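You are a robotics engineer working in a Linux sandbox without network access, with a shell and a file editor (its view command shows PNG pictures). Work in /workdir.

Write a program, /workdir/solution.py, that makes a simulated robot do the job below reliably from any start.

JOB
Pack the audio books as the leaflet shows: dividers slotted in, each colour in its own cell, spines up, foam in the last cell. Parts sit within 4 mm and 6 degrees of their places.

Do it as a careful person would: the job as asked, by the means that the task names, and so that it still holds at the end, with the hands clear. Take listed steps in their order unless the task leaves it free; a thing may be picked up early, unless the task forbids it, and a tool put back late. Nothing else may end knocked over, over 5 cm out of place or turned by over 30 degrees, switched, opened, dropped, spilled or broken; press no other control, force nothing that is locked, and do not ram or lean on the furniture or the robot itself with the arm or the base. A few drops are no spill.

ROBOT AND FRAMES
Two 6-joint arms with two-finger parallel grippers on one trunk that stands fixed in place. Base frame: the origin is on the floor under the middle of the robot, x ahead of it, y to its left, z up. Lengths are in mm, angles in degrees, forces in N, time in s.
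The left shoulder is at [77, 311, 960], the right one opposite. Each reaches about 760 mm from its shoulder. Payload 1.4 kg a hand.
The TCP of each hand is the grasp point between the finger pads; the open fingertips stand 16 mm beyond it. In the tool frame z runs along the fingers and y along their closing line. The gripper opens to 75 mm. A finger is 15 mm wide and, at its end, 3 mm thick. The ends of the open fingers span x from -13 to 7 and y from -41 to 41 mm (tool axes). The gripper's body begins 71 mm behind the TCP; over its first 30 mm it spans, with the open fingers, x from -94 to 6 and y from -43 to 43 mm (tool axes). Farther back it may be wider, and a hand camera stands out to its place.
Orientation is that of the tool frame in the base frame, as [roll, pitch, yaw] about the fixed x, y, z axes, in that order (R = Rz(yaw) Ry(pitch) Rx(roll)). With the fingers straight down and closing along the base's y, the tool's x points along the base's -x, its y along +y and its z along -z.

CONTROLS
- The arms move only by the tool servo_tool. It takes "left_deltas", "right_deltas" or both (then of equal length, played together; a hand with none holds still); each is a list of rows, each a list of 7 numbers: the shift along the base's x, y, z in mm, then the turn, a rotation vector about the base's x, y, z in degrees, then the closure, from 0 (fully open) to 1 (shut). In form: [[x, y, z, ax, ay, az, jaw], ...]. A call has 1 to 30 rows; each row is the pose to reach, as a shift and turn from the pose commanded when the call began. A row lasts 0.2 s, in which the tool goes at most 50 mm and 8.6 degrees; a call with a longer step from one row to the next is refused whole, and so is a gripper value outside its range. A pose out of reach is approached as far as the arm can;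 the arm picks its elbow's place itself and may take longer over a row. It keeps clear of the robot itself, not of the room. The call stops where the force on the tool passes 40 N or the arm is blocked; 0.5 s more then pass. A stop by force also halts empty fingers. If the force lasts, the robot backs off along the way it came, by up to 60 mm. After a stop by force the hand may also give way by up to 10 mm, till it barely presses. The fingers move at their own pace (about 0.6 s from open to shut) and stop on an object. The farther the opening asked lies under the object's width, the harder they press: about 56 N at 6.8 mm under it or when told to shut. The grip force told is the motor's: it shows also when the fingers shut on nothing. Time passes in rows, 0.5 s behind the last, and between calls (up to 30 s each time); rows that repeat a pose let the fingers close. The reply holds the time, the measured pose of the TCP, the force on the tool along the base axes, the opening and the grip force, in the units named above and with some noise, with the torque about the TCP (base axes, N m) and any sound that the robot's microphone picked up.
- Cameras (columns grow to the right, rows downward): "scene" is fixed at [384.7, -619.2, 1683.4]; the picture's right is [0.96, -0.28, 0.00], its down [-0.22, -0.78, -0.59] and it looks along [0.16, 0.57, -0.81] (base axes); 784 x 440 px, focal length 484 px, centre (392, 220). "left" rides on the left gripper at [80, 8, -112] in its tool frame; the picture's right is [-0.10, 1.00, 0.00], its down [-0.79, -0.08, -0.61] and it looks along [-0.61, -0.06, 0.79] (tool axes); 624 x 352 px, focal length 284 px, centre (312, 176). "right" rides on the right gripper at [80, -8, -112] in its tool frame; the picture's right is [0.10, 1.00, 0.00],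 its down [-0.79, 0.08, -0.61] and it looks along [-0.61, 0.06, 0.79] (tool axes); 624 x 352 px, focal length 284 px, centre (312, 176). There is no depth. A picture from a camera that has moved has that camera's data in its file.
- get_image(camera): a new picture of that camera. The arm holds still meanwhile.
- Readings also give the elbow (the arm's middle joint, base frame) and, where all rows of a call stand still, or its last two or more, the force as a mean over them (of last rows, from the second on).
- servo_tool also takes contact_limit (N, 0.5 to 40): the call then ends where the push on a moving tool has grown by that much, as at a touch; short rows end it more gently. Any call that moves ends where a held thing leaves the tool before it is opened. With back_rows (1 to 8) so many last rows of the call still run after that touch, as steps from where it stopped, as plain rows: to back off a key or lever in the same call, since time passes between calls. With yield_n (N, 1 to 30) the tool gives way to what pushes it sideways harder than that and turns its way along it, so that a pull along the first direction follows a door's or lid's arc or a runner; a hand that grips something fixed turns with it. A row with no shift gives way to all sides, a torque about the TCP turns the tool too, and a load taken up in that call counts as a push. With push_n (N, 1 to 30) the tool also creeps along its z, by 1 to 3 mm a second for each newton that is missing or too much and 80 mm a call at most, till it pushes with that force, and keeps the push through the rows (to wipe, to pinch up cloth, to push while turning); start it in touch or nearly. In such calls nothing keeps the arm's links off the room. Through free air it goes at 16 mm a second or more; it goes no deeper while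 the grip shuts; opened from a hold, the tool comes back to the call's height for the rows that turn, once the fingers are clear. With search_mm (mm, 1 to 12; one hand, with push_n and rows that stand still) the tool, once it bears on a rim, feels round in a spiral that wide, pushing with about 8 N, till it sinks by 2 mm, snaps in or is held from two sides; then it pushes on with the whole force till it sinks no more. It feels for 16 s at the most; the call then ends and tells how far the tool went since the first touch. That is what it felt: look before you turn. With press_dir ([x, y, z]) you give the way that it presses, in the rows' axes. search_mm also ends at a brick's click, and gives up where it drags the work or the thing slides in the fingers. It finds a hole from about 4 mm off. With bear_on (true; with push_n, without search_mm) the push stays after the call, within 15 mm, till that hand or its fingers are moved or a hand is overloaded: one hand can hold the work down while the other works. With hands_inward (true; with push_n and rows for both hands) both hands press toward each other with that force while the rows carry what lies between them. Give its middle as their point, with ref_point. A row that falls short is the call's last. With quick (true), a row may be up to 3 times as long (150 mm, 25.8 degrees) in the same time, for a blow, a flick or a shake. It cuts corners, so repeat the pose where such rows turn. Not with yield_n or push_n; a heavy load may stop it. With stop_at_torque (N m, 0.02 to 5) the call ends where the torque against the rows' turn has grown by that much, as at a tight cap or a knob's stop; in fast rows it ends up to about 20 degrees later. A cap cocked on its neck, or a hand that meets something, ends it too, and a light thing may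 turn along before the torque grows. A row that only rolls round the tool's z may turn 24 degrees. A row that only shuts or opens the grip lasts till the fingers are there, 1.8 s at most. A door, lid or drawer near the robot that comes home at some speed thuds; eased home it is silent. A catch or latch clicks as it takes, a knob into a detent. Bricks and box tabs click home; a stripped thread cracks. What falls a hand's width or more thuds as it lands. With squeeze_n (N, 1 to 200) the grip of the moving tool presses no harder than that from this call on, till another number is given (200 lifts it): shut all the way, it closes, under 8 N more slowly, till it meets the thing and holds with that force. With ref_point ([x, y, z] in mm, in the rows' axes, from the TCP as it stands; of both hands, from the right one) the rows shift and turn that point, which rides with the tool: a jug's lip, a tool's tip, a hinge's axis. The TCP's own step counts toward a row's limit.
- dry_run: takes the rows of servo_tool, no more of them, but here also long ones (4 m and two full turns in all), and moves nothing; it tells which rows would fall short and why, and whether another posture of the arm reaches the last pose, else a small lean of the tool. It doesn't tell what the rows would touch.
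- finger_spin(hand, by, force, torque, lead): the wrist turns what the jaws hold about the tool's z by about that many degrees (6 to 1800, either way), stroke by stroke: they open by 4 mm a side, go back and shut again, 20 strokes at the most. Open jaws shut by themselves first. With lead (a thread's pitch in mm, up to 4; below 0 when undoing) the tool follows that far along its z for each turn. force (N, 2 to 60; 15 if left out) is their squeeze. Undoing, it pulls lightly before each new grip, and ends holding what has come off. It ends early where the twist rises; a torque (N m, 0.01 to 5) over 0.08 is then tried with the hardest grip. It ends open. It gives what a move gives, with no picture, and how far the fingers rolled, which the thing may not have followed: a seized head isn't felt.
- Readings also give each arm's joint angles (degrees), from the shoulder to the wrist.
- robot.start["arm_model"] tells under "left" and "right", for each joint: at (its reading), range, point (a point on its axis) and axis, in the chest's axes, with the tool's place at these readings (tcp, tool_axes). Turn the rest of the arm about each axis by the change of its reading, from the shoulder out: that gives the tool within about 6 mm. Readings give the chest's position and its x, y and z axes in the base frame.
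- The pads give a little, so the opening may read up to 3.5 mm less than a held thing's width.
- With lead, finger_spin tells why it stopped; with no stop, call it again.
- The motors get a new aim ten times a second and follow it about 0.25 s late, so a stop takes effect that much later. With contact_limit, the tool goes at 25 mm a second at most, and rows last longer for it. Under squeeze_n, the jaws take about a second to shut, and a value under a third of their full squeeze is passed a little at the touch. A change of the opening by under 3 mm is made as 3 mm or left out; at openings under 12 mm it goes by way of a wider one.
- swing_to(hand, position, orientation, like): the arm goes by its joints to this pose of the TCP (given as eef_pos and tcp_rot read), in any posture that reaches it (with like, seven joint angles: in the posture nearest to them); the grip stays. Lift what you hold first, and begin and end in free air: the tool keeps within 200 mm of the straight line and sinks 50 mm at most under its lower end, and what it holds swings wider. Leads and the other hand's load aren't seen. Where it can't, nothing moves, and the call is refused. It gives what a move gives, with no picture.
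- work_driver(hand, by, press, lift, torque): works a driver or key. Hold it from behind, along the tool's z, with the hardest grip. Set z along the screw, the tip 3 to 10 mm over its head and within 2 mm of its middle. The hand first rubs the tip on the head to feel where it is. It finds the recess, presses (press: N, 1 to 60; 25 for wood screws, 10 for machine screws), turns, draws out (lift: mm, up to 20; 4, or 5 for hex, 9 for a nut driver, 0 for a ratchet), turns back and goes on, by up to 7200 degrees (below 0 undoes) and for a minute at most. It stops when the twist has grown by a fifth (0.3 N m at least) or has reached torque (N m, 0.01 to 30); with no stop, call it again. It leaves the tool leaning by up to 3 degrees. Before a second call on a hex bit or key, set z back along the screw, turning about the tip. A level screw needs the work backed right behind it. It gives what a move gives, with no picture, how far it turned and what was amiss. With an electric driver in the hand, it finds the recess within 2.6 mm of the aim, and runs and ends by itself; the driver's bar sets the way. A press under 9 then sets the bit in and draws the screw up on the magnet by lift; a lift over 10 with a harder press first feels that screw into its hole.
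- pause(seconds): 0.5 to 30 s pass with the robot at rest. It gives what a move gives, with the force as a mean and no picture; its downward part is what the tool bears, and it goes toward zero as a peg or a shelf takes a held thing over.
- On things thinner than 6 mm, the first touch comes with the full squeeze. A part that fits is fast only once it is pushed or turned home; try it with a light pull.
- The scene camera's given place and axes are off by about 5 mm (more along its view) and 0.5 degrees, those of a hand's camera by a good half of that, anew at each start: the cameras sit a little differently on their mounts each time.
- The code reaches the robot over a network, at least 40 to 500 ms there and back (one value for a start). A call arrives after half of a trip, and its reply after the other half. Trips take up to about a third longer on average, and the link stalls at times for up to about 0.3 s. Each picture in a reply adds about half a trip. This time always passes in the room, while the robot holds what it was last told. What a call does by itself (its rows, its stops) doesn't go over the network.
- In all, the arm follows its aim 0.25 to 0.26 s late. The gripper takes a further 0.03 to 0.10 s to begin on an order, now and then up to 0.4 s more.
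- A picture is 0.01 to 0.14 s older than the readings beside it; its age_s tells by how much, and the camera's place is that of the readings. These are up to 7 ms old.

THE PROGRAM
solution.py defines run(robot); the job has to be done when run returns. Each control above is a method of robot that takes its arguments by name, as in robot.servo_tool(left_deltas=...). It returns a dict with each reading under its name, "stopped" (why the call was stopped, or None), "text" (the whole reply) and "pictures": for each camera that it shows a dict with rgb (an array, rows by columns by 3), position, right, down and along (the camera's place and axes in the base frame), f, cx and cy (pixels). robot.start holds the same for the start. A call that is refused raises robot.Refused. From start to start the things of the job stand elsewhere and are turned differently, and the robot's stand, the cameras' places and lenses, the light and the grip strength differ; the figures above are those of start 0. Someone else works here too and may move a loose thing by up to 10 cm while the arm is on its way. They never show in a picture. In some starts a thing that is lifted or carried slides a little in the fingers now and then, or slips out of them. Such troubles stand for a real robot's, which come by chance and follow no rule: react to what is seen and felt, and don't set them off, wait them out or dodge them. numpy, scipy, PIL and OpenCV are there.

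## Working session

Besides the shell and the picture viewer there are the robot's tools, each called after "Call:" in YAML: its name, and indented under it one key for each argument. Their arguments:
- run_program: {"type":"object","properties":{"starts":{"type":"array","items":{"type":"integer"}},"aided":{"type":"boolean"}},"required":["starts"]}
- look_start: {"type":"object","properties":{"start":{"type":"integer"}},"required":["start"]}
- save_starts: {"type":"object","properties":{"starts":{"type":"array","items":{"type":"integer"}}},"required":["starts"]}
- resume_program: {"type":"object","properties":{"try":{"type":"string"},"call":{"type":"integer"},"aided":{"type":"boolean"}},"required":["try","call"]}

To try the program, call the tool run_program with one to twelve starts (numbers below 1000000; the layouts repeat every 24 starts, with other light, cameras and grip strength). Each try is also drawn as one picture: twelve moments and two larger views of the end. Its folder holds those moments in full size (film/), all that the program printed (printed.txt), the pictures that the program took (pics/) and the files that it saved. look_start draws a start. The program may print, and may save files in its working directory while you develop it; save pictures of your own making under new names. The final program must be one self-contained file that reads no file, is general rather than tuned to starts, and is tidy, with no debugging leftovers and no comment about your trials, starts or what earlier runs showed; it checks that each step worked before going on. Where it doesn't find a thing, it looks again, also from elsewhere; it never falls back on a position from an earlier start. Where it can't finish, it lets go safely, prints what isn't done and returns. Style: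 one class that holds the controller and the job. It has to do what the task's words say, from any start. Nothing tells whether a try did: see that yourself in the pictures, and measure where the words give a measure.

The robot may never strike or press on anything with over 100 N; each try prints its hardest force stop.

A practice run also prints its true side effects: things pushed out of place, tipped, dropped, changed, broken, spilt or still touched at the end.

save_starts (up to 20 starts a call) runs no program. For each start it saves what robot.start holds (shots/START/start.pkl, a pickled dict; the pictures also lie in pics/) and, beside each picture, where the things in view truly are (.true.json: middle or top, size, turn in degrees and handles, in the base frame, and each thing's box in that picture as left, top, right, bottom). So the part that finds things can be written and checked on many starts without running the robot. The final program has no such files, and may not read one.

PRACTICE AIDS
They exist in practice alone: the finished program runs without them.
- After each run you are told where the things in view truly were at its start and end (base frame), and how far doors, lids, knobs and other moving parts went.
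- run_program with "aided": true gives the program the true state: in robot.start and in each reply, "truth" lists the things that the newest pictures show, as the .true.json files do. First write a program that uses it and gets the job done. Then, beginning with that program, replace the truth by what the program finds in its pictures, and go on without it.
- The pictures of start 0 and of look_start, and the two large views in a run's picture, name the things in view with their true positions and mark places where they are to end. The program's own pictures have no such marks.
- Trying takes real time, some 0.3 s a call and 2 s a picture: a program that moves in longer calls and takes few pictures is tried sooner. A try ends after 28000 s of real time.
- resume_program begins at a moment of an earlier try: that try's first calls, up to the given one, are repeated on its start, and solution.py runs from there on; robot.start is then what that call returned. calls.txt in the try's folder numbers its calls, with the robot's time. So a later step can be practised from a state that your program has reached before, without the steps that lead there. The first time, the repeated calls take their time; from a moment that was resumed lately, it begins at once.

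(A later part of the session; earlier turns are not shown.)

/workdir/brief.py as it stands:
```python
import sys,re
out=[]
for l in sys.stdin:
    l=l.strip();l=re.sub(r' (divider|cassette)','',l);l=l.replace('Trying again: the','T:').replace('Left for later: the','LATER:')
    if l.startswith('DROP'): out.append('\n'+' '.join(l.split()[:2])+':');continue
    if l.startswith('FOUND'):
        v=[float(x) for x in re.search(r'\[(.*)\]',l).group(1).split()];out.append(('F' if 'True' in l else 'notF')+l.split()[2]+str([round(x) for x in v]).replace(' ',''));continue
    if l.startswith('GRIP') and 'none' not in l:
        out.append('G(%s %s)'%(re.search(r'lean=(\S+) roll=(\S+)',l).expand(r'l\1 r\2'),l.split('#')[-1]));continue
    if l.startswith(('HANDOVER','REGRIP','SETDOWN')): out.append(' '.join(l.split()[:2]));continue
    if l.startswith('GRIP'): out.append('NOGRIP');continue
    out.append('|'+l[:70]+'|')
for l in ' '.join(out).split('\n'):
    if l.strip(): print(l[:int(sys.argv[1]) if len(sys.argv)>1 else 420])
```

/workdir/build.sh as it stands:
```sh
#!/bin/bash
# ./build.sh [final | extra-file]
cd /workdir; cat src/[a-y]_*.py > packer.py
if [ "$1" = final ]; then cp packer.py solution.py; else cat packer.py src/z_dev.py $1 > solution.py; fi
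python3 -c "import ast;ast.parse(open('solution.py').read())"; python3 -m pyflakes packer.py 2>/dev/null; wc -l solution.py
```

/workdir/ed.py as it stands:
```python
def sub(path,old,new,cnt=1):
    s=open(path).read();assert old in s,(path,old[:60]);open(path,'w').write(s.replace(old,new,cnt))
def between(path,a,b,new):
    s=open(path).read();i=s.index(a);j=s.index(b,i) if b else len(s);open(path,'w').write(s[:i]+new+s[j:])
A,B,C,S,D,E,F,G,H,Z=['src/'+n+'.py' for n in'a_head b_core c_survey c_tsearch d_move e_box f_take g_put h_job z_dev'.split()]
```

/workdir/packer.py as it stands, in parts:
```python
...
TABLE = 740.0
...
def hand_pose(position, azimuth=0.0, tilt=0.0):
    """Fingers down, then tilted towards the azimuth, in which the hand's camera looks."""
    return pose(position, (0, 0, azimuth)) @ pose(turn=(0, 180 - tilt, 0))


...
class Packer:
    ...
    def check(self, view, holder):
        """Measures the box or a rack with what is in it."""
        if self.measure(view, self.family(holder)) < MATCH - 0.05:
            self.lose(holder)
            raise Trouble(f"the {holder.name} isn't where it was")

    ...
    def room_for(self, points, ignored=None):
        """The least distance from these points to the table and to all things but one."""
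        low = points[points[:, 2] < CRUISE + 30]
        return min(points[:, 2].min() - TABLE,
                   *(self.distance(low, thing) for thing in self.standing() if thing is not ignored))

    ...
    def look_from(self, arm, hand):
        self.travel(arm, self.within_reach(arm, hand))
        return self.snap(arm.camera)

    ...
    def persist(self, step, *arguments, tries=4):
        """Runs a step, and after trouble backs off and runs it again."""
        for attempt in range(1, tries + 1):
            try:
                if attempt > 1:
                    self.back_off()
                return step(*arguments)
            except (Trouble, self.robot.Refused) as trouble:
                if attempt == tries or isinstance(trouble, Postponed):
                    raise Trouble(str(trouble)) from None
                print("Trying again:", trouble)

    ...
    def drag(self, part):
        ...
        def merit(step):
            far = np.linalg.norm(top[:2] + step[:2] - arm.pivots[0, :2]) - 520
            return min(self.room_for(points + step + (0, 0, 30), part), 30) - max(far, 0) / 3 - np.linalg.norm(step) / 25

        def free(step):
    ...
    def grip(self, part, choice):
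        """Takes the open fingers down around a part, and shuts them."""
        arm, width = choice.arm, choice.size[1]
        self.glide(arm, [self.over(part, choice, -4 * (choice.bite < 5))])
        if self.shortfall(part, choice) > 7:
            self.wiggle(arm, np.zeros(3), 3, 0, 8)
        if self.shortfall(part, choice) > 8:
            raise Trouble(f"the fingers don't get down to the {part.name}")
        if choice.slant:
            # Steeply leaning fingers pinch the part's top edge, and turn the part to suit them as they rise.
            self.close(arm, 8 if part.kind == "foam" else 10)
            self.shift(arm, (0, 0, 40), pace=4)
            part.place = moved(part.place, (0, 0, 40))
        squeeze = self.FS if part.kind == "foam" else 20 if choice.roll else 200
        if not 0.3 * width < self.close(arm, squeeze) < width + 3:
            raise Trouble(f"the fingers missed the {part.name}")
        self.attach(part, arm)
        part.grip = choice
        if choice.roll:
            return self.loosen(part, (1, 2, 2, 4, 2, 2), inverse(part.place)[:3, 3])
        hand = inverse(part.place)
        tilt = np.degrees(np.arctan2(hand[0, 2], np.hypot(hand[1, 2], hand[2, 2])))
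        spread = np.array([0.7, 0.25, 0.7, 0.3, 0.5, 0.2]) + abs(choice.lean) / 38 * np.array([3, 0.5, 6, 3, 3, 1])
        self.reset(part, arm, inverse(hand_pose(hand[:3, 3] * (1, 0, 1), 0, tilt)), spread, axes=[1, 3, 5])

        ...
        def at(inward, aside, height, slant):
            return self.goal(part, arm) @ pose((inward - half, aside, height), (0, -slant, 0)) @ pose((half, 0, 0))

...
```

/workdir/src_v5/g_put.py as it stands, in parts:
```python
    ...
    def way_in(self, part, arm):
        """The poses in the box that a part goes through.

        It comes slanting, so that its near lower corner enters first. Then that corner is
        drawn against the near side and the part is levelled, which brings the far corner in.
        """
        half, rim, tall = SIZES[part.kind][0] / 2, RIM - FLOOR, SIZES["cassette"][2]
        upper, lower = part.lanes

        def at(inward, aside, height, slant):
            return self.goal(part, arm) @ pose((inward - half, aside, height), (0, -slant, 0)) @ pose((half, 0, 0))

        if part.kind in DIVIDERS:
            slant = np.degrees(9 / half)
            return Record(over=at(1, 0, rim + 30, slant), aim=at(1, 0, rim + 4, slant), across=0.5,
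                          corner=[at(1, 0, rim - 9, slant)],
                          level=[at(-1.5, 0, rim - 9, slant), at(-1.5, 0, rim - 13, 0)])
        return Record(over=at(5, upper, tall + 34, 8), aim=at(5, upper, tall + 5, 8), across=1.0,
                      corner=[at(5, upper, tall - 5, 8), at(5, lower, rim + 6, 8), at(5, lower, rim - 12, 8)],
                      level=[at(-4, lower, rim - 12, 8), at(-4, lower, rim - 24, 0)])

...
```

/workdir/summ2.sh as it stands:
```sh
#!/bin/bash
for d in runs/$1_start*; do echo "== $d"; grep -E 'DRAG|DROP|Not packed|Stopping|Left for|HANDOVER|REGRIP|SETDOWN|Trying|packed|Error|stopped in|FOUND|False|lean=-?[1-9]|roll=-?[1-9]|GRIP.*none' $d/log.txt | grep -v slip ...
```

```bash
cd /workdir; cat src/g_put.py src/h_job.py src/z_dev.py
```

```text
    # ------------------------------------------------------------ putting parts in

    def goal(self, part, arm=None):
        """A part's place in the box. The comb's x axis points away from the hand that packs it."""
        turn = -90 * (arm or self.arms[0]).side if part.kind == "comb" else 0
        return pose((*part.spot, FLOOR), (0, 0, turn))

    def way_in(self, part, arm):
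        """The poses in the box that a part goes through.

        It comes slanting, so that its near lower corner enters first. Then that corner is
        drawn against the near side and the part is levelled, which brings the far corner in.
        """
        half, rim, tall = SIZES[part.kind][0] / 2, RIM - FLOOR, SIZES["cassette"][2]
        upper, lower = part.lanes

        def at(inward, aside, height, slant):
            return self.goal(part, arm) @ pose((inward - half, aside, height), (0, -slant, 0)) @ pose((half, 0, 0))

        if part.kind in DIVIDERS:
            slant = np.degrees(9 / half)
            return Record(over=at(1, 0, rim + 30, slant), aim=at(1, 0, rim + 4, slant), across=0.5,
                          corner=[at(1, 0, rim - 9, slant)],
                          level=[at(-1.5, 0, rim - 9, slant), at(-1.5, 0, rim - 13, 0)])
        inward = self.FI if part.kind == "foam" else -4
        return Record(over=at(5, upper, tall + 34, 8), aim=at(5, upper, tall + 5, 8), across=1.0,
                      corner=[at(5, upper, tall - 5, 8), at(5, lower, rim + 6, 8), at(5, lower, rim - 12, 8)],
                      level=[at(inward, lower, rim - 12, 8), at(inward, lower, rim - 24, 0)])

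    def hand_for(self, part, place):
        """The hand's pose that brings the part it holds to this place in the box."""
        return self.frame(self.box) @ place @ self.relative(part.parent, part)

    def depths(self, part):
        """How far the near and the far end of a part's lower edge are below the box's rim."""
        half = SIZES[part.kind][0] / 2
        return RIM - apply(self.relative(part, self.box), [(-half, 0, 0), (half, 0, 0)])[:, 2]

    def views_of_box(self, arm):
        """Measures the box from the side and with the working hand's camera, and returns both views."""
        self.loosen(self.box, STANDING * 0.5)
        side, own = self.snap(self.other(arm).camera), self.snap(arm.camera)
        self.check(side, self.box)
        self.fit(own, self.family(self.box))
        return side, own

    def watch(self, part, slide=2.0):
        """Measures the box and the part in the hand, with the hand's own camera and from the side."""
        for view in self.views_of_box(part.parent)[::-1]:
            self.measure_load(part, view, slide)
            slide = 0

    def measure_load(self, part, view, slide=1.0):
        """Fits a held part, which may have slid between the fingers by about this much."""
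        hand = self.relative(part.parent, part)
        across = np.abs(hand[:3, 1])
        play = np.r_[1.02 - across, 0.03 + 0.8 * across]
        self.loosen(part, slide * play, hand[:3, 3])
        match = self.fit(view, [part])
        return match if match >= MATCH else self.fit_loosely(view, [part], [(part, 8 * play, hand[:3, 3])])

    def put_in(self, part):
        arm, divider = part.parent, part.kind in DIVIDERS
        way = self.way_in(part, arm)

        def follow(places, pace=4.0):
            self.glide(arm, [self.hand_for(part, place) for place in places], pace)

        def corner():
            return apply(self.relative(part, arm), (-SIZES[part.kind][0] / 2, 0, 0))

        self.stand_by(self.other(arm), part)
        # A cross divider passes the cassettes askew, as it would be out of reach if it fell between their rows.
        passing = part.kind == "cross" and abs(self.relative(arm, self.box)[1, 3]) > 200
        self.travel(arm, self.hand_for(part, way.over), askew=-25 * arm.side * passing)
        self.stand_by(self.other(arm), part)
        self.watch(part)
        if not self.well_held(part):
            raise Trouble(f"the {part.name} has slid between the fingers")
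        self.settle(arm, self.hand_for(part, way.aim), way.across, 1.5, corner())
        follow(way.corner)
        if self.depths(part)[0] < 4.5:
            self.wiggle(arm, corner(), 3, 0, 7)
        self.watch(part, slide=1.0)
        if self.depths(part)[0] < 4:
            raise Trouble(f"the {part.name} caught on the rim")
        follow(way.level, pace=3)
        self.watch(part, slide=1.0)
        if divider and self.depths(part).min() < 6:
            self.wiggle(arm, corner(), 1, 1.2, 6)
            self.watch(part, slide=1.0)
        if self.depths(part).min() < (5 if divider else 14):
            raise Trouble(f"the far end of the {part.name} doesn't go in")
        self.lower(part)

    def lower(self, part):
        """Lowers a part as far as the fingers have room, and works it free where it catches."""
        arm, place = part.parent, self.goal(part, part.parent) @ pose((0, 0, 1))
        tips = apply(place @ self.relative(arm, part), hand_hulls(0)[0])[:, 2].min()
        if part.kind not in DIVIDERS:
            level = RIM if abs(part.lanes[1]) > 3 else FLOOR + SIZES["cassette"][2]
            place = moved(place, (0, 0, max(level + 3 - tips, 0)))
        for _ in range(3):
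            if self.glide(arm, [self.hand_for(part, place)]) < 4:
                break
            self.wiggle(arm, np.zeros(3), 2.5, 0.5, 6)
        self.watch(part, slide=1.0)
        if RIM - place[2, 3] - self.depths(part).min() > 14:
            raise Trouble(f"the {part.name} doesn't go down")

    def let_go(self, part):
        arm = part.parent
        self.reset(part, self.box, self.goal(part, arm), np.zeros(6))
        self.set_jaws(arm, SIZES[part.kind][1] + 13)
        self.rise(arm, 60)
        self.inspect(part, arm)

    def inspect(self, part, arm):
        """Measures how a part sits in the box. One whose end rests on the rim is lost."""
        goal, half = self.goal(part, arm), SIZES[part.kind][0] / 2
        self.reset(part, self.box, goal, (1, 1, 2.5, 1.5, 1.5, 0.4))
        side, own = self.views_of_box(arm)
        seated = [self.fit(view, [part], least=np.inf) for view in (side, own)]
        kept, tilted = (self.mean.copy(), self.covariance.copy()), []
        for end in (-1, 1):
            turn = (0, end * np.degrees(np.arcsin((RIM - FLOOR) / 2 / half)), 0)
            self.reset(part, self.box, goal @ pose((end * half, 0, 0), turn) @ pose((-end * half, 0, 0)),
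                       (4, 1, 3, 1.5, 3, 0.4))
            tilted.append(self.fit(side, [part], least=np.inf))
        part.place, (self.mean, self.covariance), part.match = goal, kept, np.fmax(*seated)
        if not part.match > 0.3 or np.fmax(*tilted) > max(seated[0], 0.35) + 0.12:
            self.lose(part)

    def sits(self, part):
        """Whether a part is in its place, whichever of its ends points where. A cassette may be on either side."""
        if part.lost or part.spot is None or part.parent in self.arms:
            return False
        place, middle = self.relative(part, self.box), (0, 0, SIZES[part.kind][2] / 2)
        miss = np.abs(apply(place, middle) - middle - (*part.cell, FLOOR)) - (0, 9.4 * (part.kind == "cassette"), 0)
        turn = (inverse(self.goal(part)) @ place)[:3, :3]
        return min(abs(turn[0, 0]), turn[2, 2]) > np.cos(np.radians(7)) and np.all(np.abs(miss) < (4, 3.8, 5.5))

    def press(self, part, arm):
        """Pushes on the top of a part with the shut fingers."""
        for along, tilt in SPOTS[part.kind]:
            top = hand_pose((along / 2, 0, SIZES[part.kind][2] + finger_drop(tilt)), 0, tilt)
            hand = self.frame(self.box) @ self.goal(part, arm) @ top
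            if self.reaches(arm, moved(hand, (0, 0, 45))):
                break
        self.travel(arm, moved(hand, (0, 0, 45)), 4)
        self.settle(arm, moved(hand, (0, 0, 28)), 1.5, 3)
        self.glide(arm, [moved(hand, (0, 0, -8))], pace=3)
        self.rise(arm, 60)
        self.inspect(part, arm)


    # ------------------------------------------------------------ the job

    def stages(self):
        """Gives each part its place in the box, and returns the leaflet's steps as lists of parts."""
        comb = [part for part in self.parts if part.kind == "comb"]
        crosses = sorted((part for part in self.parts if part.kind == "cross"), key=lambda part: -self.ground(part)[1])
        for part, y in zip(comb + crosses, (0, PITCH, 0, -PITCH)):
            part.cell = part.spot = np.array([0, y])
        contents = []
        for row, x in ((BACK_ROW, 58), (FRONT_ROW, -58)):
            for colour, y in zip(row, PITCH * np.array([1.5, 0.5, -0.5, -1.5])):
                for part in self.parts:
                    if part.colour == colour:
                        part.cell = part.spot = -self.label_side * np.array([x, y])
                        contents.append(part)
        return comb, crosses, contents[:-1], contents[-1:]

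    def mates(self, part):
        """The other cassette of the same colour, if it is in its place."""
        return [other for other in self.parts if other is not part and other.colour == part.colour
                and other.kind == "cassette" and self.sits(other)]

    def choose_spot(self, part):
        """The first cassette of a pair is set against one side of its cell, to leave room for the second."""
        plan = self.label_side * np.array([10.3, -5, -5]) * (part.kind == "cassette")
        for mate in self.mates(part):
            plan = np.sign(part.cell[1] - self.relative(mate, self.box)[1, 3]) * np.array([8.5, 1.7, -1.5])
        part.spot, part.lanes = part.cell + (0, plan[0]), plan[1:]

    def pack(self, part):
        """Takes a part from wherever it is to its place, and checks that it sits there."""
        self.empty_hands(keep=part)
        self.bring_box(leeway=(30, 35, 10))
        self.choose_spot(part)
        if part.lost:
            self.search(part)
        if self.sits(part):
            return
        self.fetch(part)
        arm = part.parent
        self.put_in(part)
        self.let_go(part)
        if not (part.lost or self.sits(part)):
            self.press(part, arm)
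        if not self.sits(part):
            self.lose(part)
            raise Trouble(f"the {part.name} doesn't sit in its place")

    def pack_stage(self, parts):
        """Packs these parts. One that fails waits for the others; what is in its cell is then looked at again."""
        for _ in range(4):
            for part in sorted(parts, key=lambda part: not part.lost):
                try:
                    if not self.sits(part):
                        self.persist(self.pack, part, tries=10 if part.kind in DIVIDERS else 4)
                except Trouble as trouble:
                    print("Left for later:", trouble)
                    if part.parent in self.arms:
                        for mate in self.mates(part):
                            self.lose(mate)
                    self.persist(self.clear_hands)
        if not all(map(self.sits, parts)):
            raise Trouble("a step of the leaflet can't be finished")

    def check_contents(self):
        """Looks at the packed box from two sides. What isn't seen in its place is lost."""
        self.find_holders()
        parts = [part for part in self.parts if part.kind not in DIVIDERS]
        matches = np.zeros(len(parts))
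        for arm in self.arms:
            self.park(self.other(arm))
            view = self.look_at(arm, self.ground(self.box), distance=270)
            self.check(view, self.box)
            for number, part in enumerate(parts):
                self.loosen(part, (0.5, 0.5, 2, 1, 1, 0.2))
                matches[number] = np.fmax(matches[number], self.fit(view, [part]))
        for part, match in zip(parts, matches):
            if match < 0.3 or not self.sits(part):
                self.lose(part)

    def empty_hands(self, keep=None):
        for arm in self.arms:
            if self.load(arm) not in (None, keep):
                self.find_holders()
                self.set_down(self.load(arm))

    def clear_hands(self):
        self.back_off()
        self.empty_hands()

    def run(self):
        try:
            self.persist(self.survey)
            self.persist(self.read_label, tries=6)
            stages = self.stages()
            for parts in stages:
                self.pack_stage(parts)
            self.persist(self.check_contents)
            for parts in stages:
                self.pack_stage(parts)
        except Trouble as trouble:
            print("Stopping:", trouble)
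        try:
            self.persist(self.clear_hands)
            for arm in self.arms:
                self.persist(self.park, arm)
        except Trouble as trouble:
            print("The hands aren't clear:", trouble)
        missing = [part.name for part in self.parts if not self.sits(part)]
        if missing or not self.parts:
            print("Not packed:", ", ".join(missing) or "everything")
        else:
            print("The box is packed.")


def run(robot):
    Packer(robot).run()


# ---- dev hooks
import pickle,sys,types,time,os,traceback,gzip
np.set_printoptions(precision=1,suppress=True,linewidth=200)
_m=types.ModuleType('packer_rec');sys.modules['packer_rec']=_m;_m.Record=Record;Record.__module__='packer_rec'
_n=[0,0,0];_snap=Packer.snap;_fit=Packer.fit;_refine=Packer.refine;_last=[]
def _snap2(self,camera):
    v=_snap(self,camera);_n[0]+=1;v.id=_n[0];return v
def _refine2(self,*a):
    r=_refine(self,*a);_last.append(r);return r
def _save(view):
    if not hasattr(view,'saved'):
        view.saved=1;cv2.imwrite(f'view{view.id:03d}.png',np.dstack([view.rgb[...,::-1].astype(np.uint8),255-view.hidden.astype(np.uint8)]))
    return Record(**{k_:v for k_,v in view.__dict__.items() if k_ in('camera','focal','centre','id','eye')})
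def _st(self): return {k_:v for k_,v in self.__dict__.items() if k_!='robot'}
def _fit2(self,view,things,*a,**k):
    _n[1]+=1
    with gzip.open(f'fit{_n[1]:03d}.pkl','wb',1) as f: pickle.dump((_st(self),_save(view),things,a,k),f)
    _last.clear();m=_fit(self,view,things,*a,**k);r=max(_last,key=lambda r:r.score) if _last else None
    print(f'      fit {_n[1]} view {view.id} {view.camera.name} {things[0].kind}x{len(things)} m={m:.2f}',f'z={np.linalg.norm(r.guess):.1f}' if hasattr(r,'guess') else '')
    return m
Packer.snap=_snap2;Packer.fit=_fit2;Packer.refine=_refine2
def _after(name,text):
    old=getattr(Packer,name)
    def new(self,*a,**k):
        r=old(self,*a,**k);t=text(self,r,*a,**k)
        if t: print(t)
        return r
    setattr(Packer,name,new)
def _held(s,arm):
    p=s.load(arm)
    if p is None or p is s.box: return ''
    h=SIZES[p.kind][0]/2;return ' '.join(map(str,apply(s.relative(p,s.box),[(-h,0,0),(h,0,0)])))
_after('watch',lambda s,r,p,**k:f'   seen {_held(s,p.parent)} in hand {twist(s.relative(p.parent,p))} #{s.robot.n}')
for _w in('settle','wiggle','glide','shift'): _after(_w,lambda s,r,arm,*a,_w=_w,**k:_held(s,arm) and f'   {_w} {_held(s,arm)} #{s.robot.n}')
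_after('inspect',lambda s,r,p,arm:f'INSPECT {p.name} m={p.match:.2f} {twist(inverse(s.goal(p,arm))@s.relative(p,s.box))} {s.sits(p)} #{s.robot.n}')
def _opt(r): return f'{r.arm.name} at={r.hand[:3,3]} tilt={np.degrees(np.arcsin(r.hand[0,2])):.0f} lean={r.lean} roll={r.roll} open={r.opening:.0f} serves={r.serves} cost={r.cost:.0f}'
_after('choose_grip',lambda s,r,p:f'GRIP {p.name} '+(f'{_opt(r)} #{s.robot.n}' if r else 'none'))
_after('hand_over',lambda s,r,p:f'HANDOVER {p.name} {_opt(p.grip)} #{s.robot.n}')
_after('regrip',lambda s,r,p:f'REGRIP {p.name} {_opt(p.grip)} #{s.robot.n}')
_after('set_down',lambda s,r,p:f'SETDOWN {p.name} {twist(s.frame(p))} #{s.robot.n}')
_after('check_contents',lambda s,r:'FINAL '+' | '.join(f'{p.colour[:3]} {p.match:.2f} {int(p.lost)} {twist(inverse(s.goal(p))@s.relative(p,s.box))[:3]}' for p in s.parts))
_after('drag',lambda s,r,p:f'DRAG {r} {p.name} to {twist(s.frame(p))[:3]} #{s.robot.n}')
_after('close',lambda s,r,arm,*a:f'   closed {r}')
_after('wall_grip',lambda s,r,poses:'WALL none' if r is None else f'WALL {r[0].name} {twist(r[1])} {r[2]}/{len(poses)} from {s.ground(s.box)} #{s.robot.n}')
_after('read_label',lambda s,r:f'LABEL {s.label_side} box {s.ground(s.box)} #{s.robot.n}')
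_after('survey',lambda s,r:f'SURVEY box {s.ground(s.box)} foam {s.ground(s.foam)} {s.foam.match:.2f} '+' '.join(p.colour[:3] for p in s.parts))
_after('best_place',lambda s,r,v,t,*a,**k:f'   place {t.kind} {r[0][:2,3]} {heading(r[0]):.0f} {r[1]:.2f}')
_after('locate',lambda s,r,p,*a:f'FOUND {r>SIZES[p.kind][0]} {r:.0f} {p.name} {twist(s.frame(p))} m={p.match:.2f}')
_drive=Packer.drive
def _drive2(s,arm,aims,pace=40.,rest=1):
    r=_drive(s,arm,aims,pace,rest)
    if sys._getframe(1).f_code.co_name=='settle': print('      try',twist(inverse(aims[-1])@arm.reading),arm.trim)
    return r
Packer.drive=_drive2
def _dump(s,r,part,centre):
    _n[2]+=1
    with gzip.open(f'search{_n[2]:02d}.pkl','wb',1) as f: pickle.dump((_st(s),[_save(v) for v in r],part,centre,s.robot.truth),f)
    return f'SEARCH {_n[2]} {part.name} {centre}'
_after('search_views',_dump)
class _Tap:
    def __init__(s,r): s.r=r;s.start=r.start;s.Refused=r.Refused;s.n=0;s.truth=None
    def __getattr__(s,name):
        def call(**k):
            rep=getattr(s.r,name)(**k);s.n+=1;s.truth=rep.get('truth',s.truth)
            if name=='servo_tool':
                odd=[l for l in rep['text'].split('\n') if not l.startswith(('clock','left_','right_','chest','stops so far')) and 'allow a turn' not in l]
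                if odd or rep['stopped']: print('   !! call',s.n,rep['clock'],' | '.join(odd)[:170],[rep[a+'_eef_pos'] for a in('left','right') if a+'_deltas' in k])
            return rep
        return call
def _main(P): P.run()
#EXTRA
def run(robot):
    with open('log.txt','w',buffering=1) as f:
        old=sys.stdout;sys.stdout=f
        try: _main(Packer(_Tap(robot)))
        except Exception: traceback.print_exc(file=f)
        finally: sys.stdout=old
```

```bash
cd /workdir; python3 - <<'E'
from ed import *
sub(F,'squeeze = self.FS if part.kind == "foam" else 20 if choice.roll else 200','squeeze = 30 if part.kind == "foam" else 20 if choice.roll else 200',1)
sub(G,'''        inward = self.FI if part.kind == "foam" else -4\n''','',1)
sub(G,'level=[at(inward, lower, rim - 12, 8), at(inward, lower, rim - 24, 0)])','level=[at(-4, lower, rim - 12, 8), at(-4, lower, rim - 24, 0)])',1)
E
cp -r src src_v6; ./build.sh; cat ex12.py; ls runs | tail -14; grep -nE "^(Trying|Left for|Stopping|   !!|SETDOWN|INSPECT|FOUND|== )" runs/039_start397*/log.txt | cut -c1-170 | sed -n 15,90p
```

```text
2256 solution.py
Packer.FS=12;Packer.FI=-4
def _main(P):
    P.persist(P.survey);P.persist(P.read_label,tries=6)
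    st=P.stages()
    for parts in st[:2]: P.pack_stage(parts)
    f=P.foam;V=[(12,-4),(12,-1),(30,-4),(30,-1),(30,-2.5)];k=int(abs(P.robot.start['left_eef_pos'][2])*10)
    for n in range(10):
        P.FS,P.FI=V[(k+n)%5];print('VAR',P.FS,P.FI)
        P.pack_stage([f])
        P.persist(P.clear_away,f)
038_start356
038_start357
038_start359
038_start361
038_start367
038_start370
038_start380
038_start383
039_start386
039_start388
039_start390
039_start393
039_start397
039_start403
449:SETDOWN cross divider [ 496.3 -281.1  745.4    0.     0.1   -0.6] #260
493:INSPECT cross divider m=0.79 [ 0.8  0.8  0.6  3.  -0.1 -0.2] True #284
534:INSPECT cross divider m=0.62 [ 0.3  0.7  2.1  1.4 -0.1  0.2] True #307
538:Left for later: the foam can't be gripped where it is
546:FOUND True 451 foam [565.4 253.6 744.5   1.7   0.3  -0.2] m=0.50
587:INSPECT foam m=0.76 [ 0.4 -0.2 -1.1 -0.4 -0.1  0.1] True #338
596:Trying again: the left rack isn't where it was
608:SETDOWN foam [393.7 188.6 740.    0.    0.    0. ] #354
655:INSPECT foam m=0.74 [-1.3  0.  -1.7 -0.5  0.4 -0. ] True #385
671:SETDOWN foam [393.1 195.7 740.    0.    0.    0. ] #398
714:INSPECT foam m=0.78 [ 0.2  0.7 -1.3 -0.9  0.9 -0. ] True #422
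732:SETDOWN foam [393.7 202.8 740.    0.    0.    0. ] #435
758:Trying again: the foam caught on the rim
777:Trying again: the foam caught on the rim
789:SETDOWN foam [396.3 199.5 740.    0.    0.    0. ] #469
812:Trying again: the foam caught on the rim
839:Left for later: the far end of the foam doesn't go in
851:SETDOWN foam [397.  200.8 740.    0.    0.    0. ] #504
874:Trying again: the foam caught on the rim
893:Trying again: the foam caught on the rim
914:Trying again: the foam caught on the rim
926:SETDOWN foam [395.7 200.9 740.    0.    0.    0. ] #546
949:Left for later: the foam caught on the rim
961:SETDOWN foam [394.8 201.7 740.    0.    0.    0. ] #569
983:Trying again: the foam caught on the rim
1002:Trying again: the foam caught on the rim
1014:SETDOWN foam [394.8 200.8 740.    0.    0.    0. ] #600
1037:Trying again: the foam caught on the rim
1063:Left for later: the far end of the foam doesn't go in
1075:SETDOWN foam [395.8 201.  740.    0.    0.    0. ] #635
1097:Trying again: the foam caught on the rim
1115:Trying again: the foam caught on the rim
1144:Trying again: the far end of the foam doesn't go in
1156:SETDOWN foam [395.4 200.6 740.    0.    0.    0. ] #679
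1198:INSPECT foam m=0.77 [ 0.3  0.2 -0.9 -0.2 -0.  -0.1] True #703
1217:SETDOWN foam [394.3 200.4 740.    0.    0.    0. ] #718
1241:Trying again: the foam caught on the rim
1269:Trying again: the far end of the foam doesn't go in
1294:Trying again: the far end of the foam doesn't go in
1314:Left for later: the foam caught on the rim
1326:SETDOWN foam [395.9 199.6 740.    0.    0.    0. ] #774
1369:INSPECT foam m=0.75 [ 0.8  0.4 -1.  -0.4  0.1 -0. ] True #798
1387:SETDOWN foam [394.3 201.1 740.    0.    0.    0. ] #811
1430:INSPECT foam m=0.72 [ 0.2  0.2 -1.1 -0.4 -0.  -0.1] True #835
1448:SETDOWN foam [394.9 201.  740.    0.    0.    0. ] #848
1490:INSPECT foam m=0.75 [ 0.7  0.3 -0.6 -0.6  0.3  0. ] True #872
1508:SETDOWN foam [394.6 201.2 740.    0.    0.    0. ] #885
1551:INSPECT foam m=0.77 [-0.5  0.7 -1.4 -0.6  0.3 -0. ] True #910
1569:SETDOWN foam [395.8 201.3 740.    0.    0.    0. ] #923
1601:Trying again: the far end of the foam doesn't go in
1639:INSPECT foam m=0.82 [-2.   0.4 -1.5 -1.  -0.4 -0.3] True #960
1657:SETDOWN foam [395.2 191.6 740.    0.    0.    0. ] #973
1687:Trying again: the far end of the foam doesn't go in
1733:INSPECT foam m=0.39 [ 0.5  0.1  1.8 -0.2  2.4 -0. ] True #1016
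1751:SETDOWN foam [395.7 191.4 740.    0.    0.    0. ] #1029
```

```bash
cd /workdir; sed -n '715,840p' runs/039_start397*/log.txt | cut -c1-190; grep -n VAR runs/039_start397*/log.txt; cat t32.py; python3 t32.py 039
```

```text
GRIP foam left at=[-12.    0.   67.4] tilt=18 lean=0 roll=0 open=53 serves=True cost=38 #422
      fit 446 view 176 left boxx6 m=0.28 z=4.3
      fit 447 view 176 left rackx22 m=0.56 z=4.6
      fit 448 view 176 left boxx6 m=0.57 z=1.1
      try [-0.2 -0.2 -0.5 -0.   0.2 -0.2] [ 1.2 -0.1  2.3 -0.1 -0.1  0. ]
   closed 20.9
   glide [  4.6  62.  118.1] [112.6  61.1 116.3] #428
      fit 449 view 177 left rackx8 m=0.26 z=2.2
      fit 450 view 177 left rackx21 m=0.51 z=4.0
      fit 451 view 177 left rackx8 m=0.48 z=1.4
      fit 452 view 177 left rackx8 m=0.73 z=0.5
      fit 453 view 177 left boxx5 m=0.52 z=1.1
      fit 454 view 177 left foamx1 m=0.17 z=0.4
      fit 455 view 177 left foamx1 m=0.20 z=0.4
      try [ 0.2 -0.4 -0.4  0.2  0.   0.1] [ 1.2 -0.   2.2 -0.1 -0.2 -0. ]
   settle [-114.1  161.5   25.3] [ -6.1 160.9  25.3] #432
   glide [-114.4  162.1    0.4] [ -6.4 161.8   0.2] #433
SETDOWN foam [393.7 202.8 740.    0.    0.    0. ] #435
VAR 12 -4
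GRIP foam left at=[-5.   0.  67.1] tilt=12 lean=0 roll=0 open=53 serves=True cost=12 #435
      fit 456 view 178 left rackx22 m=0.49 z=3.4
      try [ 0.8  0.4  2.2 -0.1 -0.1  0. ] [ 1.3  0.1  2.1 -0.1 -0.2  0. ]
   closed 24.7
   glide [-114.   164.3  123.4] [ -6.  164.5 123.3] #442
      fit 457 view 179 right boxx5 m=0.61 z=4.9
      fit 458 view 180 left boxx5 m=0.22 z=4.0
      fit 459 view 180 left foamx1 m=0.31 z=0.5
      fit 460 view 180 left foamx1 m=0.36 z=0.6
      fit 461 view 179 right foamx1 m=0.54 z=1.0
   seen [  6.5  50.3 113. ] [113.5  50.9 127.9] in hand [ -5.6  -0.1  65.4  -0.  168.2   0.1] #445
      try [ 1.6  0.8  2.4 -0.   0.4 -0.1] [ 1.4 -0.   2.9 -0.1 -0.1  0. ]
      try [-1.6 -0.5 -1.9 -0.  -0.2 -0. ] [ 1.5 -0.2  4.1 -0.1 -0.3 -0. ]
      try [-1.   0.1 -1.4  0.1 -0.  -0.1] [ 1.4 -0.1  3.3 -0.1 -0.2 -0. ]
   settle [ 9.5 61.4 85.6] [116.5  61.6 100.6] #448
   glide [14.3 58.9 53.9] [120.9  59.   70.9] #449
   wiggle [16.6 59.  50.1] [123.1  59.5  68.1] #450
      fit 462 view 181 right boxx5 m=0.61 z=2.5
      fit 463 view 182 left boxx5 m=0.23 z=2.3
      fit 464 view 182 left foamx1 m=0.15 z=0.4
      fit 465 view 182 left foamx1 m=0.26 z=1.9
      fit 466 view 181 right foamx1 m=0.36 z=3.1
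      fit 467 view 181 right foamx1 m=0.54 z=1.7
   seen [ 4.6 58.3 57.9] [112.6  58.2  57.5] in hand [ -5.5  -0.1  64.8  -0.1 158.4   0.2] #452
Trying again: the foam caught on the rim
   glide [  3.9  58.5 119.7] [111.9  58.3 119.4] #453
      fit 468 view 183 right boxx5 m=0.62 z=1.5
      fit 469 view 184 left boxx5 m=0.18 z=1.8
      fit 470 view 184 left foamx1 m=0.11 z=0.2
      fit 471 view 184 left foamx1 m=0.34 z=2.1
      fit 472 view 183 right foamx1 m=0.50 z=1.3
   seen [ 13.4  61.8 115.9] [119.6  61.1 135.5] in hand [ -6.7  -0.1  64.5  -0.2 160.2   0.2] #456
      try [ 1.2  0.5 -0.2 -0.1  0.3 -0.1] [ 1.2 -0.1  2.9 -0.1 -0.2 -0. ]
   settle [ 7.4 62.  83.8] [114.5  62.2  98.2] #457
   glide [13.6 60.7 53.3] [120.3  60.7  70.5] #458
   wiggle [16.  61.9 50.5] [122.5  61.9  68.6] #459
      fit 473 view 185 right boxx5 m=0.60 z=1.7
      fit 474 view 186 left boxx5 m=0.20 z=2.2
      fit 475 view 186 left foamx1 m=0.10 z=0.2
      fit 476 view 186 left foamx1 m=0.26 z=1.7
      fit 477 view 185 right foamx1 m=0.36 z=2.8
      fit 478 view 185 right foamx1 m=0.52 z=1.4
   seen [ 5.4 61.8 59. ] [113.3  62.1  62.4] in hand [ -5.9  -0.   61.4  -0.3 152.4   0.3] #461
Trying again: the foam caught on the rim
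   glide [  6.2  61.8 121.2] [114.2  61.9 125. ] #462
      fit 479 view 187 left rackx8 m=0.24 z=2.1
      fit 480 view 187 left rackx21 m=0.55 z=4.6
      fit 481 view 187 left rackx8 m=0.56 z=1.3
      fit 482 view 187 left rackx8 m=0.64 z=0.4
      fit 483 view 187 left boxx5 m=0.54 z=1.0
      fit 484 view 187 left foamx1 m=0.12 z=0.4
      fit 485 view 187 left foamx1 m=0.13 z=0.2
      try [-0.6 -0.2 -0.3 -0.2  0.1 -0. ] [ 1.5 -0.2  3.  -0.1 -0.3 -0.1]
   settle [-112.3  156.6   25.5] [ -4.3 156.   25.6] #466
   glide [-112.3  157.     0.9] [ -4.3 156.6   0.9] #467
SETDOWN foam [396.3 199.5 740.    0.    0.    0. ] #469
GRIP foam left at=[-5.   0.  67.1] tilt=12 lean=0 roll=0 open=53 serves=True cost=12 #469
      fit 486 view 188 left rackx22 m=0.56 z=8.8
      try [ 0.3  0.5 -2.   0.2 -0.3 -0.1] [ 1.4 -0.1  2.9 -0.1 -0.3 -0.1]
   closed 24.7
   glide [-110.2  157.1  124.2] [ -2.2 156.6 124.2] #476
      fit 487 view 189 right boxx5 m=0.63 z=5.0
      fit 488 view 190 left boxx5 m=0.22 z=3.7
      fit 489 view 190 left foamx1 m=0.31 z=0.8
      fit 490 view 190 left foamx1 m=0.32 z=0.7
      fit 491 view 189 right foamx1 m=0.46 z=1.0
   seen [  7.3  48.4 112.6] [114.2  48.2 128. ] in hand [ -5.4  -0.1  64.4  -0.  168.8   0. ] #479
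      try [-0.3 -0.9  1.8 -0.1  0.   0.1] [ 1.5 -0.3  2.3 -0.1 -0.2 -0.1]
   settle [ 9.7 60.6 82.4] [116.6  60.5  97.4] #480
   glide [15.  60.1 52.6] [121.5  60.1  70.5] #481
   wiggle [16.9 60.7 51. ] [123.2  60.7  69.9] #482
      fit 492 view 191 right boxx5 m=0.62 z=2.0
      fit 493 view 192 left boxx5 m=0.23 z=2.7
      fit 494 view 192 left foamx1 m=0.16 z=0.5
      fit 495 view 192 left foamx1 m=0.22 z=1.5
      fit 496 view 191 right foamx1 m=0.31 z=1.1
      fit 497 view 191 right foamx1 m=0.48 z=1.5
   seen [ 5.3 60.1 60.1] [113.2  60.1  62.5] in hand [ -4.8   0.   61.6  -0.  160.1   0.1] #484
Trying again: the foam caught on the rim
   glide [  5.3  60.9 120.2] [113.3  60.9 122.5] #485
      fit 498 view 193 right boxx5 m=0.63 z=1.6
      fit 499 view 194 left boxx5 m=0.19 z=1.5
      fit 500 view 194 left foamx1 m=0.12 z=0.2
      fit 501 view 194 left foamx1 m=0.30 z=2.2
      fit 502 view 193 right foamx1 m=0.46 z=1.2
   seen [ 12.9  61.8 113.6] [119.8  61.4 129.3] in hand [ -6.3  -0.1  63.5  -0.1 159.9   0.2] #488
      try [-1.5  0.3 -1.4  0.   0.  -0. ] [ 1.4 -0.1  2.7 -0.1 -0.2 -0.1]
   settle [ 9.8 61.7 85.9] [116.7  61.7 100.9] #489
   glide [16.  60.8 52.6] [122.6  61.1  70.3] #490
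   wiggle [18.8 61.4 51. ] [125.1  61.7  70.1] #491
      fit 503 view 195 right boxx5 m=0.61 z=1.2
      fit 504 view 196 left boxx5 m=0.18 z=1.1
      fit 505 view 196 left foamx1 m=0.15 z=0.1
      fit 506 view 196 left foamx1 m=0.16 z=1.2
      fit 507 view 195 right foamx1 m=0.32 z=2.3
      fit 508 view 195 right foamx1 m=0.42 z=1.3
   seen [15.8 61.3 49.9] [123.5  61.7  56.8] in hand [-11.1  -0.1  68.9  -0.  153.4   0.1] #493
   glide [ 7.5 61.3 48.1] [115.5  60.8  52.1] #494
      fit 509 view 197 right boxx5 m=0.61 z=1.3
      fit 510 view 198 left boxx5 m=0.20 z=1.7
      fit 511 view 198 left foamx1 m=0.11 z=0.5
      fit 512 view 198 left foamx1 m=0.47 z=1.5
      fit 513 view 197 right foamx1 m=0.22 z=1.3
      fit 514 view 197 right foamx1 m=0.44 z=1.5
   seen [ 4.3 61.3 48.2] [112.3  61.   48.1] in hand [-11.4  -0.2  70.1   0.2 151.3   0.3] #496
Left for later: the far end of the foam doesn't go in
   glide [  4.7  61.8 117.6] [112.7  61.6 117.4] #497
535:VAR 30 -4
609:VAR 30 -1
672:VAR 30 -2.5
733:VAR 12 -4
1218:VAR 12 -1
1388:VAR 30 -4
1449:VAR 30 -1
1509:VAR 30 -2.5
1570:VAR 12 -4
1658:VAR 12 -1
import glob,re,sys,numpy as np,collections
R=collections.defaultdict(list)
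for d in sorted(glob.glob(f'runs/{sys.argv[1]}_start*')):
    t=open(d+'/log.txt').read();print(d,t.strip().split('\n')[-1][:100])
    for blk in t.split('VAR ')[1:]:
        key=blk.split('\n')[0]
        tr=re.findall(r'^(?:Trying again|Left for later): (.*)',blk,re.M)
        hs=[np.array(list(map(float,x.split()))) for x in re.findall(r'seen .* in hand \[(.*?)\]',blk)]
        ins=re.findall(r'INSPECT foam m=\S+ \[(.*?)\]',blk)
        d_=hs[3]-hs[0] if len(hs)>3 else np.full(6,np.nan)
        R[key].append((tr,np.hypot(d_[0],d_[2]),abs(d_[4]),len(ins),blk.count('wiggle')))
for k,v in R.items():
    print(k,'n',len(v),'slide',np.round([x[1] for x in v],0),'rot',np.round([x[2] for x in v],0),'insp',sum(x[3] for x in v),'wig',sum(x[4] for x in v),[t for x in v for t in x[0]])
runs/039_start386 SETDOWN foam [401.9 -33.  747.6  -0.9  -0.4   1.1] #342
runs/039_start388 SETDOWN foam [352.9 201.9 740.    0.    0.    0. ] #533
runs/039_start390 <run_path>.Trouble: a step of the leaflet can't be finished
runs/039_start393 SETDOWN foam [389.7 150.9 740.    0.    0.    0. ] #531
runs/039_start397 SETDOWN foam [395.7 191.4 740.    0.    0.    0. ] #1029
runs/039_start403 SETDOWN foam [352.8 192.4 740.    0.    0.    0. ] #533
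12 -1 n 12 slide [ 7. nan  1.  3.  1. nan  3.  4.  2.  2.  6.  4.] rot [ 1. nan  1.  2.  3. nan  1.  0.  8.  2.  0.  1.] insp 10 wig 3 ['the foam slipped out of the fingers', "the foam can't be gripped where it is", "the foam can't be gripped where it is", "the foam can't be gripped where it is", "the foam can't be gripped where it is", 'the foam caught on the rim', "the far end of the foam doesn't go in", "the far end of the foam doesn't go in", 'the foam caught on the rim', "the far end of the foam doesn't go in"]
30 -4 n 11 slide [nan nan  2.  1.  3.  1.  2.  3.  3.  3.  3.] rot [nan nan  3.  2.  2.  1.  1.  0.  2.  3.  0.] insp 9 wig 0 ["the foam can't be gripped where it is", "the left rack isn't where it was"]
30 -1 n 11 slide [nan nan  3.  5.  1.  5.  3. 13.  2.  2.  3.] rot [nan nan  2.  5.  2.  0.  1.  6.  2.  1.  0.] insp 9 wig 0 ["the far end of the foam doesn't go in"]
30 -2.5 n 12 slide [nan nan  6.  4.  4.  9.  6.  6.  1.  3.  8.  4.] rot [nan nan  1.  4.  3.  1.  1.  2.  2.  2.  2.  1.] insp 10 wig 0 ["the foam isn't where it was"]
12 -4 n 12 slide [nan  3.  1.  1.  3.  1.  3.  1.  4.  1.  2.  4.] rot [nan  3.  1.  0.  0.  1.  0.  5. 16.  5.  0.  0.] insp 11 wig 8 ["the far end of the foam doesn't go in", "the far end of the foam doesn't go in", "the far end of the foam doesn't go in", 'the foam has slid between the fingers', 'the foam caught on the rim', 'the foam caught on the rim', 'the foam caught on the rim', "the far end of the foam doesn't go in", 'the foam caught on the rim', 'the foam caught on the rim', 'the foam caught on the rim', 'the foam caught on the rim', 'the foam caught on the rim', 'the foam caught on the rim', 'the foam caught on the rim', "the far end of the foam doesn't go in", 'the foam caught on the rim', 'the foam caught on the rim',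 "the far end of the foam doesn't go in", "the far end of the foam doesn't go in"]
```

```bash
cd /workdir; awk 'length>120 {print FILENAME": "FNR": "$0}' src/[a-y]_*.py; python3 -c "import numpy as np; print(np.__version__, issubclass(np.linalg.LinAlgError, ValueError))"; python3 -m pyflakes --version; python3 -m pycodestyle --version; cat summ2.sh
```

```text
src/c_survey.py: 131:         ends = [(end * length / 2, y, z) for end in (-1, 1) for y in (-4, 0, 4) for z in np.linspace(25, height - 4, 10)]
src/e_box.py: 88:         self.check(self.look_from(arm, hand_pose((x - 90, y + arm.side * 40, TABLE + 215), -arm.side * 10, 12)), self.box)
src/f_take.py: 143:             return min(self.room_for(points + step + (0, 0, 30), part), 30) - max(far, 0) / 3 - np.linalg.norm(step) / 25
2.3.5 True
#!/bin/bash
for d in runs/$1_start*; do echo "== $d"; grep -E 'DRAG|DROP|Not packed|Stopping|Left for|HANDOVER|REGRIP|SETDOWN|Trying|packed|Error|stopped in|FOUND|False|lean=-?[1-9]|roll=-?[1-9]|GRIP.*none' $d/log.txt | grep -v slipped | python3 brief.py | cut -c1-${3:-420} | head -${2:-30}; done
python3.13: No module named pyflakes
python3.13: No module named pycodestyle
```

```bash
cd /workdir; python3 - <<'E'
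from ed import *
sub(C,'''        ends = [(end * length / 2, y, z) for end in (-1, 1) for y in (-4, 0, 4) for z in np.linspace(25, height - 4, 10)]
''','''        ends = list(itertools.product((-length / 2, length / 2), (-4, 0, 4), np.linspace(25, height - 4, 10)))
''',1)
sub(E,'''        self.check(self.look_from(arm, hand_pose((x - 90, y + arm.side * 40, TABLE + 215), -arm.side * 10, 12)), self.box)
''','''        view = self.look_from(arm, hand_pose((x - 90, y + arm.side * 40, TABLE + 215), -arm.side * 10, 12))
        self.check(view, self.box)
''',1)
sub(F,'''            far = np.linalg.norm(top[:2] + step[:2] - arm.pivots[0, :2]) - 520
            return min(self.room_for(points + step + (0, 0, 30), part), 30) - max(far, 0) / 3 - np.linalg.norm(step) / 25
''','''            far = max(np.linalg.norm(top[:2] + step[:2] - arm.pivots[0, :2]) - 520, 0)
            return min(self.room_for(points + step + (0, 0, 30), part), 30) - far / 3 - np.linalg.norm(step) / 25
''',1)
sub(D,'except (Trouble, self.robot.Refused) as trouble:','except (Trouble, self.robot.Refused, ValueError) as trouble:',1)
# one blank line between the sections
import glob
fs=sorted(glob.glob('src/[b-y]_*.py'))
for f in fs:
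    t=open(f).read().strip('\n')+'\n'
    if f!=fs[-1]: t+='\n'
    open(f,'w').write(t)
E
cat > lint.py <<'E'
import ast,sys,re,builtins,collections
src=open(sys.argv[1]).read();t=ast.parse(src)
loads=collections.Counter(n.id for n in ast.walk(t) if isinstance(n,ast.Name) and isinstance(n.ctx,ast.Load))
attrs=collections.Counter(n.attr for n in ast.walk(t) if isinstance(n,ast.Attribute) and isinstance(n.ctx,ast.Load))
top=set()
for n in t.body:
    if isinstance(n,(ast.FunctionDef,ast.ClassDef)): top.add(n.name)
    elif isinstance(n,(ast.Import,ast.ImportFrom)): top|={a.asname or a.name for a in n.names}
    elif isinstance(n,ast.Assign): top|={x.id for tg in n.targets for x in ast.walk(tg) if isinstance(x,ast.Name)}
print('unused top',[x for x in top if not loads[x]])
for c in t.body:
    if isinstance(c,ast.ClassDef):
        print('unused methods',c.name,[f.name for f in c.body if isinstance(f,ast.FunctionDef) and not attrs[f.name]])
for f in ast.walk(t):
    if isinstance(f,ast.FunctionDef):
        st={n.id for n in ast.walk(f) if isinstance(n,ast.Name) and isinstance(n.ctx,ast.Store)}|{a.arg for a in ast.walk(f) if isinstance(a,ast.arg)}|{g.name for g in ast.walk(f) if isinstance(g,(ast.FunctionDef,ast.ExceptHandler)) and g is not f and g.name}
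        ld={n.id for n in ast.walk(f) if isinstance(n,ast.Name) and isinstance(n.ctx,ast.Load)}
        if st-ld-{'_','self'}: print('unused local',f.name,st-ld-{'_','self'})
        und=ld-st-top-set(dir(builtins))
        if und and f.col_offset<=4: print('undefined',f.name,und)
stores={n.attr for n in ast.walk(t) if isinstance(n,ast.Attribute) and isinstance(n.ctx,ast.Store)}|{k.arg for n in ast.walk(t) if isinstance(n,ast.Call) and getattr(n.func,'id','')=='Record' for k in n.keywords}
print('attrs never read',[a for a in stores if not attrs[a]])
print('long',[i+1 for i,l in enumerate(src.split('\n')) if len(l)>120], 'triple blank',len(re.findall(r'\n\n\n\n',src)),'double in class',len(re.findall(r'\n\n\n    ',src)))
E
./build.sh; python3 lint.py packer.py
```

```text
2256 solution.py
unused top ['wrapped']
unused methods Record ['__init__']
unused methods Trouble []
unused methods Postponed []
unused methods Packer ['__init__']
unused local note_colours {'thickness'}
attrs never read []
long [] triple blank 0 double in class 0
```

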